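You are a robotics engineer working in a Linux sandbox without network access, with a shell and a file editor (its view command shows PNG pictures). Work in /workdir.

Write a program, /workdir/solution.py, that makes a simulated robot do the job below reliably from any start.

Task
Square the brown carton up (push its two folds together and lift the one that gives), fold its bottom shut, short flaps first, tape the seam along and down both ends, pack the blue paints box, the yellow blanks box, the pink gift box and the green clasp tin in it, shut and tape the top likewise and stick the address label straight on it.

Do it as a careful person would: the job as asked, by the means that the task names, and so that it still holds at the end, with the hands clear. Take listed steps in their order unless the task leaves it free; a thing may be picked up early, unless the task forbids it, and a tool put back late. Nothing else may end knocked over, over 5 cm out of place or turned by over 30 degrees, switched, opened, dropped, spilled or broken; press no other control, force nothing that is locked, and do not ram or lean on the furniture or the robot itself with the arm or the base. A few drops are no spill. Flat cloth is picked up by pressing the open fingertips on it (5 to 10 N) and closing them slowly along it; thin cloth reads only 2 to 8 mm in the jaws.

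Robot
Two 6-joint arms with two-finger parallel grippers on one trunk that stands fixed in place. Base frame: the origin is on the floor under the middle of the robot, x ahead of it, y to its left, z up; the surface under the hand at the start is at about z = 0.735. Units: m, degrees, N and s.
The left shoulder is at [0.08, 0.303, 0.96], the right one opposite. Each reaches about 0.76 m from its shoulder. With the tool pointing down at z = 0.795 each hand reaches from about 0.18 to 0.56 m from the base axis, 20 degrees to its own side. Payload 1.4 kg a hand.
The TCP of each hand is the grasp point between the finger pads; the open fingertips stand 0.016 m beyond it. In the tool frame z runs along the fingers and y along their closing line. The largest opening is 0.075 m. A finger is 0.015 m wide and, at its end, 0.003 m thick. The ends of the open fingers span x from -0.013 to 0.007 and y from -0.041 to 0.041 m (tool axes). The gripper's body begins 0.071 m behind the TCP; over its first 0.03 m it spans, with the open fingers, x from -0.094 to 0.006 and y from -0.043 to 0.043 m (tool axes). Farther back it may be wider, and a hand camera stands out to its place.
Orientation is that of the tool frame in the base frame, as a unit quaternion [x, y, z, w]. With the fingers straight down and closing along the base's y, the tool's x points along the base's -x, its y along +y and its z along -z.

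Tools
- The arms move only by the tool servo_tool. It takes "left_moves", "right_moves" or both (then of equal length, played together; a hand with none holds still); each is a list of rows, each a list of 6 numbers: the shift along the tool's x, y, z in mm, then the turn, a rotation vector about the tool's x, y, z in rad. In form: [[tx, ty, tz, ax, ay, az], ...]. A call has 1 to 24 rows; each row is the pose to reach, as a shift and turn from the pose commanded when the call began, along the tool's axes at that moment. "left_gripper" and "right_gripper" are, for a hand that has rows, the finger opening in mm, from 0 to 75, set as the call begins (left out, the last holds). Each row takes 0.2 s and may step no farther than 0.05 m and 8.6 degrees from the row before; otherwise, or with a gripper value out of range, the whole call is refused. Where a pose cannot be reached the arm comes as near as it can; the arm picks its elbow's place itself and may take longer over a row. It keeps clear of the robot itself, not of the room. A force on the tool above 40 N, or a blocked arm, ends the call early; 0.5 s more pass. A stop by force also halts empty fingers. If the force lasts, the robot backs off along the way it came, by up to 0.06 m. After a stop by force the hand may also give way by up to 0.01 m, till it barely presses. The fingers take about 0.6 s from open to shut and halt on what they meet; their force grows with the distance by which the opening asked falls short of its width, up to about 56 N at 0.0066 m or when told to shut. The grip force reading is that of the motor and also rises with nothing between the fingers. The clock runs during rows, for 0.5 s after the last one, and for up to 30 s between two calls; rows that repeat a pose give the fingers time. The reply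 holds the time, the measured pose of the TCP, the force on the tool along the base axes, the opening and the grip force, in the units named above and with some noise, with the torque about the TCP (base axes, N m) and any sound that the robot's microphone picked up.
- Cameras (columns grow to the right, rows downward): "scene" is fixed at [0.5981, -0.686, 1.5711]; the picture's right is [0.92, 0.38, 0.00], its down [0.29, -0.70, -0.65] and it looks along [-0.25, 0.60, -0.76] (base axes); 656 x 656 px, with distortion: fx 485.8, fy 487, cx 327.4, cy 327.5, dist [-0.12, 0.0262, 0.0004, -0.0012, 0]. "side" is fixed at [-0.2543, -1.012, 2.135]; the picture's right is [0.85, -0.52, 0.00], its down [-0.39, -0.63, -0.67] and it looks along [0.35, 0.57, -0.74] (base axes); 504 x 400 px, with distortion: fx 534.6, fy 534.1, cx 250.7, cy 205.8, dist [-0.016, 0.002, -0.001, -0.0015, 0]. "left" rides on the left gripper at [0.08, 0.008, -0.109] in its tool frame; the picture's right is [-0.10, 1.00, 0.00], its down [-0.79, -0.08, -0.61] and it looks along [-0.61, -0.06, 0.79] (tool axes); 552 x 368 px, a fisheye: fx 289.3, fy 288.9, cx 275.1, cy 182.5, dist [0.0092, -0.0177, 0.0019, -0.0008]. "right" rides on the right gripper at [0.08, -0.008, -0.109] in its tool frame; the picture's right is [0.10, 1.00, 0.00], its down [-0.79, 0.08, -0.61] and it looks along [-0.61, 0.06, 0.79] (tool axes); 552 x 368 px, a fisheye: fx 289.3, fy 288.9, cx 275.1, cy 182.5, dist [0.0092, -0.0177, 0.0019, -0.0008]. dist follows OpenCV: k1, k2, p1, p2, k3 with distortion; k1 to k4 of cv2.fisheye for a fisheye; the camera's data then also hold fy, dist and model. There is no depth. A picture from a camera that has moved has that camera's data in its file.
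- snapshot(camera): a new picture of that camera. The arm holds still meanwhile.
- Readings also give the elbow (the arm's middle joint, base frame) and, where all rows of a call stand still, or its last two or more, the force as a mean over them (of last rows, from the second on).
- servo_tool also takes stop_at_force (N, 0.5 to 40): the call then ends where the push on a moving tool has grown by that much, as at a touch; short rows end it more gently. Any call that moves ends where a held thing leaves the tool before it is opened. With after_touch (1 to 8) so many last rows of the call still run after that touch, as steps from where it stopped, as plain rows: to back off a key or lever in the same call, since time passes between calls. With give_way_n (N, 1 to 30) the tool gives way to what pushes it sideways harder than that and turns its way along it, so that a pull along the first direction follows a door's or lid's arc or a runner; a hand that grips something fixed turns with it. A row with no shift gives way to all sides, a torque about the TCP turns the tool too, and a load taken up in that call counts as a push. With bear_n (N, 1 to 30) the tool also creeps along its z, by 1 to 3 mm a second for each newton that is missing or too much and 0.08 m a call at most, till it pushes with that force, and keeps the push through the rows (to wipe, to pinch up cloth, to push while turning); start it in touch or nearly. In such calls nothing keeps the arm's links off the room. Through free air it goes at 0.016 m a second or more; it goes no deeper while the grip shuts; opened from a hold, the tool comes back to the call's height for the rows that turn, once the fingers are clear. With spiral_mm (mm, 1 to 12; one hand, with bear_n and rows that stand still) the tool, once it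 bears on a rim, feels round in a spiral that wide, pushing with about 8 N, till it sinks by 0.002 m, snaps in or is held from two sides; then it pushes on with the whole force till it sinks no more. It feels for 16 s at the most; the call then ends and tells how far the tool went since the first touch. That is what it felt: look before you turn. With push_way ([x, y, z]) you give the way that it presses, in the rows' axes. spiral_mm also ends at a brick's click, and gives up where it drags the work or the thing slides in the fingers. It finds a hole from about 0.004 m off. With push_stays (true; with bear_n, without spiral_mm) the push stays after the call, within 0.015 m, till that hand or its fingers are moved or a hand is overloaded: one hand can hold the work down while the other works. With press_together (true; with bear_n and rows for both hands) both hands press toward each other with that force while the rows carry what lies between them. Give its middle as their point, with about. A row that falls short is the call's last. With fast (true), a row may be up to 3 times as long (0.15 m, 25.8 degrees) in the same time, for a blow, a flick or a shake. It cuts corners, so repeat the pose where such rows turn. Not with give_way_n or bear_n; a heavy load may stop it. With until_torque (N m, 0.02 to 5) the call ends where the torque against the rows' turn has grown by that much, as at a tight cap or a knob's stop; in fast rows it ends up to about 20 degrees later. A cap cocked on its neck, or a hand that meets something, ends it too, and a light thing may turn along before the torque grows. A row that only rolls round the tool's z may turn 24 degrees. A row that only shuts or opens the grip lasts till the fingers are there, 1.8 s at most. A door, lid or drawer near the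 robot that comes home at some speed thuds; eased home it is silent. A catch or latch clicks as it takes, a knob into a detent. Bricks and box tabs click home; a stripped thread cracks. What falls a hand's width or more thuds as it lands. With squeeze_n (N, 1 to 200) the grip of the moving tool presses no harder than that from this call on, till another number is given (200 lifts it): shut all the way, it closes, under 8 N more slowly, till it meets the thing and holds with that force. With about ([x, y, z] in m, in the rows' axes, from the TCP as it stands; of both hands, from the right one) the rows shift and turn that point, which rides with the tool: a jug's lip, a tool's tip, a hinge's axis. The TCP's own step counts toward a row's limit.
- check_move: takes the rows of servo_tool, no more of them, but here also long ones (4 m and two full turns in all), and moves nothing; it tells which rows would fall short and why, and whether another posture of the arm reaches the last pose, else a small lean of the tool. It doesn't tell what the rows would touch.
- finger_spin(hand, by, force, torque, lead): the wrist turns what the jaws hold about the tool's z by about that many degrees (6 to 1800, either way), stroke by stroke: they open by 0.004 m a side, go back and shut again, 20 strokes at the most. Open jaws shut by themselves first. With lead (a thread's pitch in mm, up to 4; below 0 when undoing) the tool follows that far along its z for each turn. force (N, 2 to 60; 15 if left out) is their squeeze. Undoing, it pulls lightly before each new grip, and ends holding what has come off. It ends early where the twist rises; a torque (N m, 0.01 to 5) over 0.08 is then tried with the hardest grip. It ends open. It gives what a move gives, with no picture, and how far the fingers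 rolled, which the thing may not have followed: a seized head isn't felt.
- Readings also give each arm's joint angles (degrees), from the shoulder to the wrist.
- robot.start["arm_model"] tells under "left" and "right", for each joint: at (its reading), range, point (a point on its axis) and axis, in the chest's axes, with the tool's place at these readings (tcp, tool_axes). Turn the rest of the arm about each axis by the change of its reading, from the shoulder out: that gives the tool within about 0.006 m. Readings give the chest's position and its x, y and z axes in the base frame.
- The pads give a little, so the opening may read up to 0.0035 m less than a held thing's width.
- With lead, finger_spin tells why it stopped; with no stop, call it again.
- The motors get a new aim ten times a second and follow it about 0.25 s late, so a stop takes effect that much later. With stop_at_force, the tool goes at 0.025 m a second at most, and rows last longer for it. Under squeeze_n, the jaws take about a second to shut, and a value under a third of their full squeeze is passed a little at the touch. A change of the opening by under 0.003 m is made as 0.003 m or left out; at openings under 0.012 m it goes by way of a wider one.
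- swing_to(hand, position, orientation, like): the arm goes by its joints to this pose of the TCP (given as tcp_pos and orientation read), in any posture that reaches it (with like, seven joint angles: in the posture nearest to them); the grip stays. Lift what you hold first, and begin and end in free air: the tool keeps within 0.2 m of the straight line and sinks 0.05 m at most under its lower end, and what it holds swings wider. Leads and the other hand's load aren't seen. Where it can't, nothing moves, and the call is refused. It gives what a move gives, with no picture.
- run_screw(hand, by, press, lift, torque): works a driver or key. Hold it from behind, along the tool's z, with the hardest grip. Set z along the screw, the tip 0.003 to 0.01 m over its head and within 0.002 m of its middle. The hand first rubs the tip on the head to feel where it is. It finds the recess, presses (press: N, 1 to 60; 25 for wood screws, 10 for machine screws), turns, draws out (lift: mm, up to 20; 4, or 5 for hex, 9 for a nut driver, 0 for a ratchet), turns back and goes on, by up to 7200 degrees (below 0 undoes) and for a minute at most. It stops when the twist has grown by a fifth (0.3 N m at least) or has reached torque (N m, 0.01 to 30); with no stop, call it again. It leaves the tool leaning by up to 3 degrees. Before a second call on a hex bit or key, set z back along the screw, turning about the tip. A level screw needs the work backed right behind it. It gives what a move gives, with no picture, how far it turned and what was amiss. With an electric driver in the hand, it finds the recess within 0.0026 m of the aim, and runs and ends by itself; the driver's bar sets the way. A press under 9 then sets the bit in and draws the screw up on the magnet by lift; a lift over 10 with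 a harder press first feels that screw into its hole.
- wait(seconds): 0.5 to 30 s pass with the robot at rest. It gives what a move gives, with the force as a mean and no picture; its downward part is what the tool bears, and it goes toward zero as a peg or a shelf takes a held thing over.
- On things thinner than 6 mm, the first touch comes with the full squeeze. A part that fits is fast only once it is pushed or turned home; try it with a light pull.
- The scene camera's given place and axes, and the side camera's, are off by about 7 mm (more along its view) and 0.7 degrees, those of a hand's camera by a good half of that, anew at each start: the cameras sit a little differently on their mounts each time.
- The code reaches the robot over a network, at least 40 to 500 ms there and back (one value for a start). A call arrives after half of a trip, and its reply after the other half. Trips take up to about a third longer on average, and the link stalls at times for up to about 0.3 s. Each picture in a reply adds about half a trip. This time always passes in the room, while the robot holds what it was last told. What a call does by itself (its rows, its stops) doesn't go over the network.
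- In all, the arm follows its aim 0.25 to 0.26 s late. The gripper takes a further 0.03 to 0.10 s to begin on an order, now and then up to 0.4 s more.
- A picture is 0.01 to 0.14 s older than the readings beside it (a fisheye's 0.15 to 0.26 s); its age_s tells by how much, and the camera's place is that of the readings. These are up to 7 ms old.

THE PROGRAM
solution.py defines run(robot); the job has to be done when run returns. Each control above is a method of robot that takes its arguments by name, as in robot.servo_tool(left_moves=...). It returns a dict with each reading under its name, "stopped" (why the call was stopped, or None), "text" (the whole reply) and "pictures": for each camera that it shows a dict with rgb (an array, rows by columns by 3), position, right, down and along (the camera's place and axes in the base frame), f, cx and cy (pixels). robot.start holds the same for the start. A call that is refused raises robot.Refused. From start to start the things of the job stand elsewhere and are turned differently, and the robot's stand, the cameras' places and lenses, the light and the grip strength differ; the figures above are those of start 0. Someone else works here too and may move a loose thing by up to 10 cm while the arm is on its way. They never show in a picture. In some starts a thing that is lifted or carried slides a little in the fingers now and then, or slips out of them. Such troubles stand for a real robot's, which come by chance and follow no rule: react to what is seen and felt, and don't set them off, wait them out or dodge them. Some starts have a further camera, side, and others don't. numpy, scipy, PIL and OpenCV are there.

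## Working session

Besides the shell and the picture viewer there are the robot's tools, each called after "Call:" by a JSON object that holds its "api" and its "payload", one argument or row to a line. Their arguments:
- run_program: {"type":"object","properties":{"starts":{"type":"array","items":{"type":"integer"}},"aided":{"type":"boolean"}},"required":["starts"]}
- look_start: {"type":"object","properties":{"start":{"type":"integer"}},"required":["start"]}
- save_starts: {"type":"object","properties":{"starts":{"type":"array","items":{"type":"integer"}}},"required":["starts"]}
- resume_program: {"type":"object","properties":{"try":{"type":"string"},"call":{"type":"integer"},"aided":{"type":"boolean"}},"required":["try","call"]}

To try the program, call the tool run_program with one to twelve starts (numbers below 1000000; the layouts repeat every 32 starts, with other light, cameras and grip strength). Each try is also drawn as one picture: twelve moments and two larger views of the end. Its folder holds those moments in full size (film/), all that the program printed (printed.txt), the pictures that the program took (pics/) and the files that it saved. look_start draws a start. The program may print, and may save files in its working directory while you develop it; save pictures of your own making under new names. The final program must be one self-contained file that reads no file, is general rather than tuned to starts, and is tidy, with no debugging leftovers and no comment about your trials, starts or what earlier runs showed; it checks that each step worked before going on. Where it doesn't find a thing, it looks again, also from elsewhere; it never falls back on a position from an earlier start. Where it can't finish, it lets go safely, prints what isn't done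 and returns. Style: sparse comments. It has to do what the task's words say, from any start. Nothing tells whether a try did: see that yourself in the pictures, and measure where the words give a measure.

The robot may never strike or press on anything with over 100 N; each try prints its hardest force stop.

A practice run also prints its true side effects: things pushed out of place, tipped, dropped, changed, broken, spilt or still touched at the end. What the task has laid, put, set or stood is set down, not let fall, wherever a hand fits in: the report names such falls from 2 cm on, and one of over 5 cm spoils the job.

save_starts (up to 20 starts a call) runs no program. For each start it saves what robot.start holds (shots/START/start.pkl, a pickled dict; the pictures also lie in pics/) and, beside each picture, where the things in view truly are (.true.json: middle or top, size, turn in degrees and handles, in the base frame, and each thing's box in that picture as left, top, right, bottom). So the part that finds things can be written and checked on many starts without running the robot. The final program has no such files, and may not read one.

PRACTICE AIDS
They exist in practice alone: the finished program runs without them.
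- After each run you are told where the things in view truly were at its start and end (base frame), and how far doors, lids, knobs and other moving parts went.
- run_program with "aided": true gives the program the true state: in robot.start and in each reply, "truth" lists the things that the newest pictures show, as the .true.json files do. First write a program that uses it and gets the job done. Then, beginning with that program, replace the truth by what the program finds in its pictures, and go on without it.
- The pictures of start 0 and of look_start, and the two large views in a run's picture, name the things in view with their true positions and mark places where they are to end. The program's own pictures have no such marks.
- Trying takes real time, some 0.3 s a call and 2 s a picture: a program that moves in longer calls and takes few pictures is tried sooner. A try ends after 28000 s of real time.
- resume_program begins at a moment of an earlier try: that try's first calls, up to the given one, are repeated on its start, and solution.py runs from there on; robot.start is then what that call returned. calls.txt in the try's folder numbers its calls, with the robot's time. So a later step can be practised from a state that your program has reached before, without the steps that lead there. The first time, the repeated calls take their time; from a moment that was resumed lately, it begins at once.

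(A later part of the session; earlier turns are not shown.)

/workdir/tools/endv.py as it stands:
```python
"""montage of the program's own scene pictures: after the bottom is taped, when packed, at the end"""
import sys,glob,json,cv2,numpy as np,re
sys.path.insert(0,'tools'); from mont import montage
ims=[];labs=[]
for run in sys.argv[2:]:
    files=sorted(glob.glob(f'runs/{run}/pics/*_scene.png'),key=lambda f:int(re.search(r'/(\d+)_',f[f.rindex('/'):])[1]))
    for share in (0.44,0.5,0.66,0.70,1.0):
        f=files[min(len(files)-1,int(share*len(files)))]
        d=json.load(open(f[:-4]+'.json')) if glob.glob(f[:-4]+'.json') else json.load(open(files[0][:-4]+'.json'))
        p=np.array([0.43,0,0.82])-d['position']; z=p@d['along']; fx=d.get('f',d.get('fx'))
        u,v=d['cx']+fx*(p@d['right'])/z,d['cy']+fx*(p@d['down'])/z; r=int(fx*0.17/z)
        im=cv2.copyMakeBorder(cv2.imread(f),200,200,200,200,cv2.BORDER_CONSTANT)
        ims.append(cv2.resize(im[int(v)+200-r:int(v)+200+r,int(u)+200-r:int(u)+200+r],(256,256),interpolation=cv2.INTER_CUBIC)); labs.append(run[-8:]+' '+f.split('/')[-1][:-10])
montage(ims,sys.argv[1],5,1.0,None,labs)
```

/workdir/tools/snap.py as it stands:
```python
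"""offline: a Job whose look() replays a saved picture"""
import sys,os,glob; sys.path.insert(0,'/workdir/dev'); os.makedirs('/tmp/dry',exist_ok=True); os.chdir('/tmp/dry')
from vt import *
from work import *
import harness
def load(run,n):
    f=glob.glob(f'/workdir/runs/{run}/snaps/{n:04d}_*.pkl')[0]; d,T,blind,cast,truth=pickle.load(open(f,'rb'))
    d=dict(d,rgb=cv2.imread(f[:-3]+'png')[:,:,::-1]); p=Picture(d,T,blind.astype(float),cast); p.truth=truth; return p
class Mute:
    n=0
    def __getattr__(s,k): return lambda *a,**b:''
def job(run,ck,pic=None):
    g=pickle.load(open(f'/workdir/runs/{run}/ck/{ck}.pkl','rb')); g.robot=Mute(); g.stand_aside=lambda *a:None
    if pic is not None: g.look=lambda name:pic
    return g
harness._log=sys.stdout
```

Call:
{"api": "run_program", "payload": {
  "starts": [366,370,373,374,375,376]
}}

```text
start 366: the program ran to its end; ended at 1541 s after 1001 calls; force stops 0; side effects: none; picture: runs/113_start366/film.png
truly, at the start (base frame, m): blue paints box middle [0.406, 0.406, 0.754], turned -120.0 degrees; brown carton inside top [0.406, 0.082, 0.813], turned -100.0 degrees; yellow blanks box middle [0.3, 0.365, 0.752], turned -73.0 degrees; pink gift box middle [0.38, 0.259, 0.749], turned 30.0 degrees; green clasp tin middle [0.337, -0.492, 0.752], turned 91.0 degrees; address label middle [0.628, 0.213, 0.81], turned -99.0 degrees; brown carton back bottom flap middle [0.337, -0.058, 0.746], turned to 0.0 degrees (shut 90.0, open 0.0); brown carton back wall middle [0.424, -0.073, 0.746], turned to 178.0 degrees (shut 90.0, open 0.0); brown carton front bottom flap middle [0.362, 0.09, 0.737], turned to 0.0 degrees (shut 90.0, open 0.0); brown carton right wall middle [0.418, -0.108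, 0.739], turned to 2.0 degrees (shut 90.0, open 0.0); brown carton left bottom flap middle [0.372, 0.124, 0.743], turned to 0.0 degrees (shut 90.0, open 0.0); brown carton left wall middle [0.456, 0.109, 0.743], turned to 2.0 degrees (shut 90.0, open 0.0); brown carton back top flap middle [0.512, -0.088, 0.746], turned to 0.0 degrees (shut 90.0, open 0.0); brown carton right top flap middle [0.502, -0.122, 0.739], turned to -0.0 degrees (shut 90.0, open 0.0); brown carton front top flap middle [0.537, 0.06, 0.737], turned to 0.0 degrees (shut 90.0, open 0.0); brown carton left top flap middle [0.539, 0.095, 0.743], turned to 0.0 degrees (shut 90.0, open 0.0)
truly, at the end (base frame, m): brown carton middle [0.365, -0.029, 0.787], turned 112.0 degrees; address label middle [0.46, 0.009, 0.84], turned -159.0 degrees; brown carton right top flap middle [0.408, 0.066, 0.834], turned to 89.9 degrees (shut 90.0, open 0.0); brown carton right wall middle [0.395, 0.102, 0.787], turned to 91.2 degrees (shut 90.0, open 0.0); red tape gun middle [0.511, -0.327, 0.764], turned -11.0 degrees; brown carton front top flap middle [0.4, -0.015, 0.838], turned to 90.0 degrees (shut 90.0, open 0.0); brown carton back top flap middle [0.473, 0.011, 0.838], turned to 90.3 degrees (shut 90.0, open 0.0); brown carton left top flap middle [0.465, -0.07, 0.833], turned to 91.7 degrees (shut 90.0, open 0.0); brown carton back wall middle [0.508, 0.026, 0.787], turned to 88.8 degrees (shut 90.0, open 0.0); brown carton left wall middle [0.479, -0.105, 0.787], turned to 91.2 degrees (shut 90.0, open 0.0)
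truly, parts that move: brown carton back bottom flap turns from 90 (shut) to 0 (open) degrees: 0 at the start, -15.9 to 90.5 on the way, 90 at the end; brown carton back wall turns from 90 (shut) to 0 (open) degrees: 178 at the start, 45 to 178 on the way, 88.8 at the end; brown carton front bottom flap turns from 90 (shut) to 0 (open) degrees: 0 at the start, -7.6 to 90.4 on the way, 90 at the end; brown carton right wall turns from 90 (shut) to 0 (open) degrees: 2 at the start, 2 to 135 on the way, 91.2 at the end; brown carton left bottom flap turns from 90 (shut) to 0 (open) degrees: 0 at the start, 0 to 172 on the way, 89.7 at the end; brown carton left wall turns from 90 (shut) to 0 (open) degrees: 2 at the start, 2 to 135 on the way, 91.2 at the end; brown carton back top flap turns from 90 (shut) to 0 (open) degrees: 0 at the start, -17.1 to 90.4 on the way, 90.3 at the end; brown carton right top flap turns from 90 (shut) to 0 (open) degrees: -0 at the start, -0.7 to 112 on the way, 89.9 at the end
The carton is packed, sealed and labelled.

start 370: the program ran to its end; ended at 1482 s after 929 calls; force stops 0; side effects: none; picture: runs/113_start370/film.png
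truly, at the start (base frame, m): blue paints box middle [0.6, 0.363, 0.754], turned -25.0 degrees; brown carton inside top [0.457, -0.013, 0.813], turned -97.0 degrees; yellow blanks box middle [0.484, 0.146, 0.752], turned -179.0 degrees; pink gift box middle [0.582, 0.172, 0.749], turned -119.0 degrees; green clasp tin middle [0.443, -0.55, 0.752], turned 140.0 degrees; address label middle [0.709, 0.227, 0.81], turned -88.0 degrees; brown carton back bottom flap middle [0.395, -0.156, 0.746], turned to 0.0 degrees (shut 90.0, open 0.0); brown carton right bottom flap middle [0.395, -0.192, 0.739], turned to -0.0 degrees (shut 90.0, open 0.0); brown carton left bottom flap middle [0.421, 0.027, 0.743], turned to 0.0 degrees (shut 90.0, open 0.0); brown carton front bottom flap middle [0.413, -0.007, 0.737], turned to 0.0 degrees (shut 90.0, open 0.0); brown carton back wall middle [0.484, -0.167, 0.746], turned to 178.0 degrees (shut 90.0, open 0.0); brown carton right wall middle [0.479, -0.202, 0.739], turned to 2.0 degrees (shut 90.0, open 0.0); brown carton left wall middle [0.505, 0.017, 0.743], turned to 2.0 degrees (shut 90.0, open 0.0); brown carton back top flap middle [0.572, -0.177, 0.746], turned to 0.0 degrees (shut 90.0, open 0.0); brown carton right top flap middle [0.564, -0.212, 0.739], turned to -0.0 degrees (shut 90.0, open 0.0); brown carton front top flap middle [0.59, -0.028, 0.737], turned to 0.0 degrees (shut 90.0, open 0.0)
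truly, at the end (base frame, m): brown carton middle [0.349, -0.027, 0.787], turned 113.0 degrees; address label middle [0.435, 0.013, 0.84], turned -157.0 degrees; brown carton right top flap middle [0.39, 0.068, 0.834], turned to 89.9 degrees (shut 90.0, open 0.0); brown carton right wall middle [0.377, 0.104, 0.787], turned to 92.1 degrees (shut 90.0, open 0.0); brown carton front top flap middle [0.384, -0.012, 0.838], turned to 90.2 degrees (shut 90.0, open 0.0); brown carton back top flap middle [0.457, 0.014, 0.838], turned to 90.2 degrees (shut 90.0, open 0.0); brown carton back wall middle [0.492, 0.029, 0.787], turned to 87.9 degrees (shut 90.0, open 0.0); brown carton left top flap middle [0.451, -0.066, 0.833], turned to 91.4 degrees (shut 90.0, open 0.0); brown carton left wall middle [0.465, -0.102, 0.787], turned to 92.1 degrees (shut 90.0, open 0.0)
truly, parts that move: brown carton back bottom flap turns from 90 (shut) to 0 (open) degrees: 0 at the start, -15.4 to 90.4 on the way, 90 at the end; brown carton right bottom flap turns from 90 (shut) to 0 (open) degrees: -0 at the start, -0 to 172 on the way, 89.7 at the end; brown carton left bottom flap turns from 90 (shut) to 0 (open) degrees: 0 at the start, 0 to 169.5 on the way, 89.7 at the end; brown carton front bottom flap turns from 90 (shut) to 0 (open) degrees: 0 at the start, -6.5 to 90.4 on the way, 90 at the end; brown carton back wall turns from 90 (shut) to 0 (open) degrees: 178 at the start, 45 to 178 on the way, 87.9 at the end; brown carton right wall turns from 90 (shut) to 0 (open) degrees: 2 at the start, 2 to 135 on the way, 92.1 at the end; brown carton left wall turns from 90 (shut) to 0 (open) degrees: 2 at the start, 2 to 135 on the way, 92.1 at the end; brown carton back top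 flap turns from 90 (shut) to 0 (open) degrees: 0 at the start, -15.3 to 90.4 on the way, 90.2 at the end
The carton is packed, sealed and labelled.

start 373: the program ran to its end; ended at 1451 s after 937 calls; force stops 0; side effects: none; picture: runs/113_start373/film.png
truly, at the start (base frame, m): brown carton middle [0.491, -0.042, 0.737], turned -88.0 degrees; blue paints box middle [0.427, 0.341, 0.754], turned 150.0 degrees; brown carton inside top [0.447, -0.043, 0.813], turned -88.0 degrees; yellow blanks box middle [0.357, 0.15, 0.752], turned -142.0 degrees; pink gift box middle [0.464, 0.144, 0.749], turned 167.0 degrees; green clasp tin middle [0.468, -0.59, 0.752], turned 173.0 degrees; address label middle [0.615, 0.158, 0.81], turned -111.0 degrees; brown carton left bottom flap middle [0.405, -0.009, 0.743], turned to 0.0 degrees (shut 90.0, open 0.0); brown carton left wall middle [0.49, -0.006, 0.743], turned to 2.0 degrees (shut 90.0, open 0.0); brown carton front bottom flap middle [0.402, -0.044, 0.737], turned to 0.0 degrees (shut 90.0, open 0.0); brown carton back bottom flap middle [0.407, -0.194, 0.746], turned to 0.0 degrees (shut 90.0, open 0.0); brown carton right bottom flap middle [0.412, -0.229, 0.739], turned to -0.0 degrees (shut 90.0, open 0.0); label feeder middle [0.64, 0.149, 0.772], turned -111.0 degrees; brown carton left top flap middle [0.575, -0.004, 0.743], turned to 0.0 degrees (shut 90.0, open 0.0); brown carton back wall middle [0.495, -0.191, 0.746], turned to 178.0 degrees (shut 90.0, open 0.0); brown carton front top flap middle [0.58, -0.039, 0.737], turned to 0.0 degrees (shut 90.0, open 0.0)
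truly, at the end (base frame, m): brown carton middle [0.349, -0.028, 0.787], turned 113.0 degrees; address label middle [0.453, 0.01, 0.84], turned -158.0 degrees; brown carton right top flap middle [0.392, 0.069, 0.834], turned to 89.9 degrees (shut 90.0, open 0.0); brown carton right wall middle [0.377, 0.105, 0.787], turned to 90.3 degrees (shut 90.0, open 0.0); brown carton front top flap middle [0.384, -0.013, 0.838], turned to 90.2 degrees (shut 90.0, open 0.0); brown carton back top flap middle [0.456, 0.016, 0.838], turned to 90.2 degrees (shut 90.0, open 0.0); brown carton back wall middle [0.491, 0.03, 0.787], turned to 89.7 degrees (shut 90.0, open 0.0)
truly, parts that move: brown carton left bottom flap turns from 90 (shut) to 0 (open) degrees: 0 at the start, 0 to 172 on the way, 89.7 at the end; brown carton left wall turns from 90 (shut) to 0 (open) degrees: 2 at the start, 2 to 135 on the way, 90.3 at the end; brown carton front bottom flap turns from 90 (shut) to 0 (open) degrees: 0 at the start, -7.9 to 90.3 on the way, 90 at the end; brown carton back bottom flap turns from 90 (shut) to 0 (open) degrees: 0 at the start, -15.6 to 90.6 on the way, 90 at the end; brown carton right bottom flap turns from 90 (shut) to 0 (open) degrees: -0 at the start, -0 to 172 on the way, 89.7 at the end; brown carton left top flap turns from 90 (shut) to 0 (open) degrees: 0 at the start, 0 to 172 on the way, 91.5 at the end; brown carton back wall turns from 90 (shut) to 0 (open) degrees: 178 at the start, 45 to 178 on the way, 89.7 at the end; brown carton front top flap turns from 90 (shut) to 0 (open) degrees: 0 at the start, -15.3 to 90.3 on the way, 90.2 at the end
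The carton is packed, sealed and labelled.

start 374: the program ran to its end; ended at 1444 s after 956 calls; force stops 0; side effects: none; picture: runs/113_start374/film.png
truly, at the start (base frame, m): blue paints box middle [0.409, 0.487, 0.754], turned -75.0 degrees; brown carton inside top [0.428, 0.074, 0.813], turned -90.0 degrees; yellow blanks box middle [0.362, 0.227, 0.752], turned -163.0 degrees; pink gift box middle [0.481, 0.277, 0.749], turned -109.0 degrees; green clasp tin middle [0.326, -0.423, 0.752], turned 27.0 degrees; address label middle [0.608, 0.334, 0.81], turned -90.0 degrees; brown carton back bottom flap middle [0.384, -0.076, 0.746], turned to 0.0 degrees (shut 90.0, open 0.0); brown carton right bottom flap middle [0.388, -0.111, 0.739], turned to -0.0 degrees (shut 90.0, open 0.0); brown carton front bottom flap middle [0.384, 0.074, 0.737], turned to 0.0 degrees (shut 90.0, open 0.0); brown carton back wall middle [0.473, -0.076, 0.746], turned to 178.0 degrees (shut 90.0, open 0.0); brown carton right wall middle [0.473, -0.111, 0.739], turned to 2.0 degrees (shut 90.0, open 0.0); brown carton left bottom flap middle [0.388, 0.109, 0.743], turned to 0.0 degrees (shut 90.0, open 0.0); brown carton left wall middle [0.473, 0.109, 0.743], turned to 2.0 degrees (shut 90.0, open 0.0); brown carton back top flap middle [0.562, -0.076, 0.746], turned to 0.0 degrees (shut 90.0, open 0.0); brown carton right top flap middle [0.558, -0.111, 0.739], turned to -0.0 degrees (shut 90.0, open 0.0); red tape gun middle [0.497, -0.302, 0.764], turned 2.0 degrees
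truly, at the end (base frame, m): brown carton middle [0.367, -0.025, 0.787], turned 113.0 degrees; address label middle [0.465, 0.012, 0.84], turned -158.0 degrees; brown carton right top flap middle [0.409, 0.071, 0.834], turned to 89.9 degrees (shut 90.0, open 0.0); brown carton right wall middle [0.395, 0.107, 0.787], turned to 91.1 degrees (shut 90.0, open 0.0); brown carton left top flap middle [0.467, -0.064, 0.833], turned to 91.6 degrees (shut 90.0, open 0.0); red tape gun middle [0.498, -0.301, 0.764], turned 1.0 degrees; brown carton front top flap middle [0.402, -0.01, 0.838], turned to 90.1 degrees (shut 90.0, open 0.0); brown carton left wall middle [0.481, -0.1, 0.787], turned to 91.1 degrees (shut 90.0, open 0.0); brown carton back top flap middle [0.474, 0.017, 0.838], turned to 90.3 degrees (shut 90.0, open 0.0); brown carton back wall middle [0.509, 0.032, 0.787], turned to 88.9 degrees (shut 90.0, open 0.0); label feeder middle [0.634, 0.334, 0.772], turned -90.0 degrees
truly, parts that move: brown carton back bottom flap turns from 90 (shut) to 0 (open) degrees: 0 at the start, -15.6 to 90.5 on the way, 90 at the end; brown carton right bottom flap turns from 90 (shut) to 0 (open) degrees: -0 at the start, -0 to 172 on the way, 89.7 at the end; brown carton front bottom flap turns from 90 (shut) to 0 (open) degrees: 0 at the start, -7.8 to 90.4 on the way, 90 at the end; brown carton back wall turns from 90 (shut) to 0 (open) degrees: 178 at the start, 45 to 178 on the way, 88.9 at the end; brown carton right wall turns from 90 (shut) to 0 (open) degrees: 2 at the start, 2 to 135 on the way, 91.1 at the end; brown carton left bottom flap turns from 90 (shut) to 0 (open) degrees: 0 at the start, 0 to 172 on the way, 89.7 at the end; brown carton left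 wall turns from 90 (shut) to 0 (open) degrees: 2 at the start, 2 to 135 on the way, 91.1 at the end; brown carton back top flap turns from 90 (shut) to 0 (open) degrees: 0 at the start, -15.6 to 90.4 on the way, 90.3 at the end
The carton is packed, sealed and labelled.

start 375: the program ran to its end; ended at 1411 s after 880 calls; force stops 0; side effects: none; picture: runs/113_start375/film.png
truly, at the start (base frame, m): blue paints box middle [0.436, 0.464, 0.754], turned -56.0 degrees; brown carton inside top [0.378, 0.124, 0.813], turned -90.0 degrees; yellow blanks box middle [0.332, 0.394, 0.752], turned -49.0 degrees; pink gift box middle [0.406, 0.295, 0.749], turned -15.0 degrees; green clasp tin middle [0.317, -0.45, 0.752], turned 175.0 degrees; address label middle [0.558, 0.384, 0.81], turned -90.0 degrees; brown carton back bottom flap middle [0.334, -0.026, 0.746], turned to 0.0 degrees (shut 90.0, open 0.0); brown carton right bottom flap middle [0.338, -0.061, 0.739], turned to -0.0 degrees (shut 90.0, open 0.0); brown carton left bottom flap middle [0.338, 0.159, 0.743], turned to 0.0 degrees (shut 90.0, open 0.0); brown carton back wall middle [0.423, -0.026, 0.746], turned to 178.0 degrees (shut 90.0, open 0.0); brown carton front bottom flap middle [0.334, 0.124, 0.737], turned to 0.0 degrees (shut 90.0, open 0.0); brown carton right wall middle [0.423, -0.061, 0.739], turned to 2.0 degrees (shut 90.0, open 0.0); brown carton left wall middle [0.423, 0.159, 0.743], turned to 2.0 degrees (shut 90.0, open 0.0); brown carton back top flap middle [0.512, -0.026, 0.746], turned to 0.0 degrees (shut 90.0, open 0.0); brown carton right top flap middle [0.508, -0.061, 0.739], turned to -0.0 degrees (shut 90.0, open 0.0); brown carton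 left top flap middle [0.508, 0.159, 0.743], turned to 0.0 degrees (shut 90.0, open 0.0)
truly, at the end (base frame, m): brown carton middle [0.356, -0.031, 0.787], turned 114.0 degrees; address label middle [0.448, 0.01, 0.84], turned -157.0 degrees; brown carton front top flap middle [0.391, -0.015, 0.838], turned to 90.0 degrees (shut 90.0, open 0.0); brown carton back top flap middle [0.462, 0.014, 0.838], turned to 90.3 degrees (shut 90.0, open 0.0); label feeder middle [0.584, 0.384, 0.772], turned -90.0 degrees; brown carton back wall middle [0.497, 0.03, 0.787], turned to 89.4 degrees (shut 90.0, open 0.0)
truly, parts that move: brown carton back bottom flap turns from 90 (shut) to 0 (open) degrees: 0 at the start, -15.4 to 90.5 on the way, 90 at the end; brown carton right bottom flap turns from 90 (shut) to 0 (open) degrees: -0 at the start, -0 to 171.8 on the way, 89.7 at the end; brown carton left bottom flap turns from 90 (shut) to 0 (open) degrees: 0 at the start, 0 to 172 on the way, 89.7 at the end; brown carton back wall turns from 90 (shut) to 0 (open) degrees: 178 at the start, 45 to 178 on the way, 89.4 at the end; brown carton front bottom flap turns from 90 (shut) to 0 (open) degrees: 0 at the start, -7.3 to 90.4 on the way, 90 at the end; brown carton right wall turns from 90 (shut) to 0 (open) degrees: 2 at the start, 2 to 135 on the way, 90.6 at the end; brown carton left wall turns from 90 (shut) to 0 (open) degrees: 2 at the start, 2 to 135 on the way, 90.6 at the end; brown carton back top flap turns from 90 (shut) to 0 (open) degrees: 0 at the start, -16.6 to 90.4 on the way, 90.3 at the end
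The carton is packed, sealed and labelled.

start 376: the program ran to its end; ended at 1396 s after 956 calls; force stops 0; side effects: none; picture: runs/113_start376/film.png
truly, at the start (base frame, m): brown carton middle [0.325, 0.142, 0.737], turned -62.0 degrees; blue paints box middle [0.364, 0.427, 0.754], turned 12.0 degrees; brown carton inside top [0.285, 0.121, 0.813], turned -62.0 degrees; yellow blanks box middle [0.266, 0.32, 0.752], turned -20.0 degrees; pink gift box middle [0.344, 0.573, 0.749], turned -10.0 degrees; green clasp tin middle [0.35, -0.384, 0.752], turned -20.0 degrees; address label middle [0.544, 0.443, 0.81], turned -96.0 degrees; brown carton back bottom flap middle [0.316, -0.032, 0.746], turned to 0.0 degrees (shut 90.0, open 0.0); brown carton front bottom flap middle [0.246, 0.101, 0.737], turned to 0.0 degrees (shut 90.0, open 0.0); brown carton back wall middle [0.394, 0.009, 0.746], turned to 178.0 degrees (shut 90.0, open 0.0); brown carton left bottom flap middle [0.233, 0.134, 0.743], turned to 0.0 degrees (shut 90.0, open 0.0); brown carton left wall middle [0.309, 0.173, 0.743], turned to 2.0 degrees (shut 90.0, open 0.0); brown carton back top flap middle [0.473, 0.05, 0.746], turned to 0.0 degrees (shut 90.0, open 0.0); brown carton front top flap middle [0.404, 0.183, 0.737], turned to 0.0 degrees (shut 90.0, open 0.0); brown carton left top flap middle [0.384, 0.212, 0.743], turned to 0.0 degrees (shut 90.0, open 0.0); red tape gun middle [0.471, -0.217, 0.764], turned 12.0 degrees
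truly, at the end (base frame, m): brown carton middle [0.362, -0.023, 0.787], turned 112.0 degrees; address label middle [0.463, 0.016, 0.84], turned -158.0 degrees; brown carton right top flap middle [0.406, 0.072, 0.834], turned to 90.0 degrees (shut 90.0, open 0.0); brown carton right wall middle [0.393, 0.108, 0.787], turned to 91.1 degrees (shut 90.0, open 0.0); red tape gun middle [0.473, -0.221, 0.764], turned 12.0 degrees; brown carton left top flap middle [0.463, -0.064, 0.833], turned to 91.7 degrees (shut 90.0, open 0.0); brown carton front top flap middle [0.398, -0.009, 0.838], turned to 90.0 degrees (shut 90.0, open 0.0); brown carton left wall middle [0.476, -0.1, 0.787], turned to 91.1 degrees (shut 90.0, open 0.0); brown carton back top flap middle [0.471, 0.017, 0.838], turned to 90.3 degrees (shut 90.0, open 0.0); label feeder middle [0.57, 0.441, 0.772], turned -96.0 degrees; brown carton back wall middle [0.506, 0.031, 0.787], turned to 88.9 degrees (shut 90.0, open 0.0)
truly, parts that move: brown carton back bottom flap turns from 90 (shut) to 0 (open) degrees: 0 at the start, -16 to 90.4 on the way, 90 at the end; brown carton front bottom flap turns from 90 (shut) to 0 (open) degrees: 0 at the start, -8.1 to 90.4 on the way, 90 at the end; brown carton back wall turns from 90 (shut) to 0 (open) degrees: 178 at the start, 45 to 178 on the way, 88.9 at the end; brown carton left bottom flap turns from 90 (shut) to 0 (open) degrees: 0 at the start, 0 to 171.6 on the way, 89.7 at the end; brown carton left wall turns from 90 (shut) to 0 (open) degrees: 2 at the start, 2 to 135 on the way, 91.1 at the end; brown carton back top flap turns from 90 (shut) to 0 (open) degrees: 0 at the start, -16.5 to 90.4 on the way, 90.3 at the end; brown carton front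 top flap turns from 90 (shut) to 0 (open) degrees: 0 at the start, -15.6 to 90.3 on the way, 90 at the end; brown carton left top flap turns from 90 (shut) to 0 (open) degrees: 0 at the start, 0 to 172 on the way, 91.7 at the end
The carton is packed, sealed and labelled.
```

```bash
cd /workdir; export OMP_NUM_THREADS=1; R=$(ls runs | grep "^113_"); python3 tools/endv.py /tmp/e.png $R; python3 tools/corner.py $R | grep -v "^  tape " | cut -c1-125 | paste - - 
```

```text
366 308 0.127 0.71  29  28  27  28  33  34  29 (0.58) |  31  34  45  51  52  52  51  51  50  50 (0.79)	   taped True
366 422 0.127 0.74  29  29  29  30  33  33  29 (0.58) |  29  33  43  51  53  53  52  51  51  51 (0.79)	   taped True
366 720 0.053 0.56  26  26  27  27  29  29  27 (0.55) |  28  28  38  46  49  49  48  48  48  48 (0.82)	   taped True
366 829 0.053 0.50   1   1   2   1   0   1   0 (0.55) |   1   0   1   0   0   0   0   0   0   0 (0.81)	   taped False
366 941 0.053 0.55  28  29  30  30  31  34  30 (0.55) |  30  32  38  46  49  51  50  49  48  48 (0.81)	   taped True
370 357 0.127 0.91  11  17  21  26  24  16  11 (0.43) |  25  44  55  58  59  60  58  57  58  60 (0.75)	   taped True
370 472 0.127 0.91  13  14  20  27  31  27  18 (0.46) |  26  43  57  61  62  63  62  61  60  61 (0.75)	   taped True
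370 754 0.053 0.98   9   9   9  10  14  13  10 (0.38) |  17  34  50  55  56  58  58  58  57  56 (0.78)	   taped True
370 872 0.053 0.93  17  17  18  19  21  17  11 (0.43) |  18  32  49  57  60  61  58  58  59  58 (0.78)	   taped True
373 355 0.127 0.76  14  13  14  16  23  28  26 (0.44) |  34  45  59  65  66  64  63  62  62  62 (0.60)	   taped True
373 469 0.127 0.90  15  16  17  17  23  32  33 (0.45) |  40  50  60  66  65  65  65  65  64  63 (0.61)	   taped True
373 772 0.053 0.86  18  18  17  17  19  24  29 (0.44) |  33  43  51  62  66  66  64  63  63  64 (0.65)	   taped True
373 884 0.053 0.84  18  18  19  21  22  27  32 (0.44) |  37  46  51  61  65  65  64  64  63  62 (0.65)	   taped True
374 347 0.127 0.94  24  24  26  31  33  29  28 (0.58) |  31  43  51  52  54  54  52  52  53  53 (0.78)	   taped True
374 459 0.127 0.93  27  29  30  33  38  35  31 (0.59) |  34  36  45  48  52  52  51  49  49  50 (0.78)	   taped True
374 741 0.053 0.97  27  27  28  31  35  33  29 (0.55) |  31  34  43  49  49  49  49  48  48  47 (0.81)	   taped True
374 849 0.053 0.92  26  26  28  31  35  36  30 (0.56) |  27  32  41  48  51  50  49  48  47  47 (0.81)	   taped True
374 902 0.053 0.93  29  29  30  30  34  36  29 (0.56) |  30  32  41  50  49  48  48  48  48  48 (0.81)	   taped True
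375 309 0.127 0.99  29  29  29  32  41  39  32 (0.69) |  34  45  53  57  57  56  55  55  55  55 (0.69)	   taped True
375 422 0.127 0.92  31  32  32  32  38  36  34 (0.70) |  35  44  52  55  56  56  55  55  55  55 (0.70)	   taped True
375 707 0.053 0.95  27  26  26  30  36  39  33 (0.66) |  35  36  45  52  54  53  52  52  52  52 (0.73)	   taped True
375 823 0.053 0.90  30  30  30  31  36  35  30 (0.66) |  33  37  45  51  52  52  52  51  51  51 (0.73)	   taped True
376 323 0.127 0.64  28  34  37  38  40  42  46 (-0.39) |  47  43  40  38  37  37  37  37  36  36 (0.78)	   taped True
376 433 0.053 0.77  -8  -8  -8  -8  -9  -9  -9 (-0.41) |  -9  -9  -9  -9  -8  -7  -8  -8  -8  -9 (0.80)	   taped False
376 791 0.053 0.55  27  29  29  30  31  33  35 (-0.42) |  36  33  31  30  29  29  29  29  29  29 (0.80)	   taped True
376 901 0.053 0.53  30  33  35  36  37  39  41 (-0.40) |  41  39  36  35  35  36  37  37  37  36 (0.80)	   taped True
```

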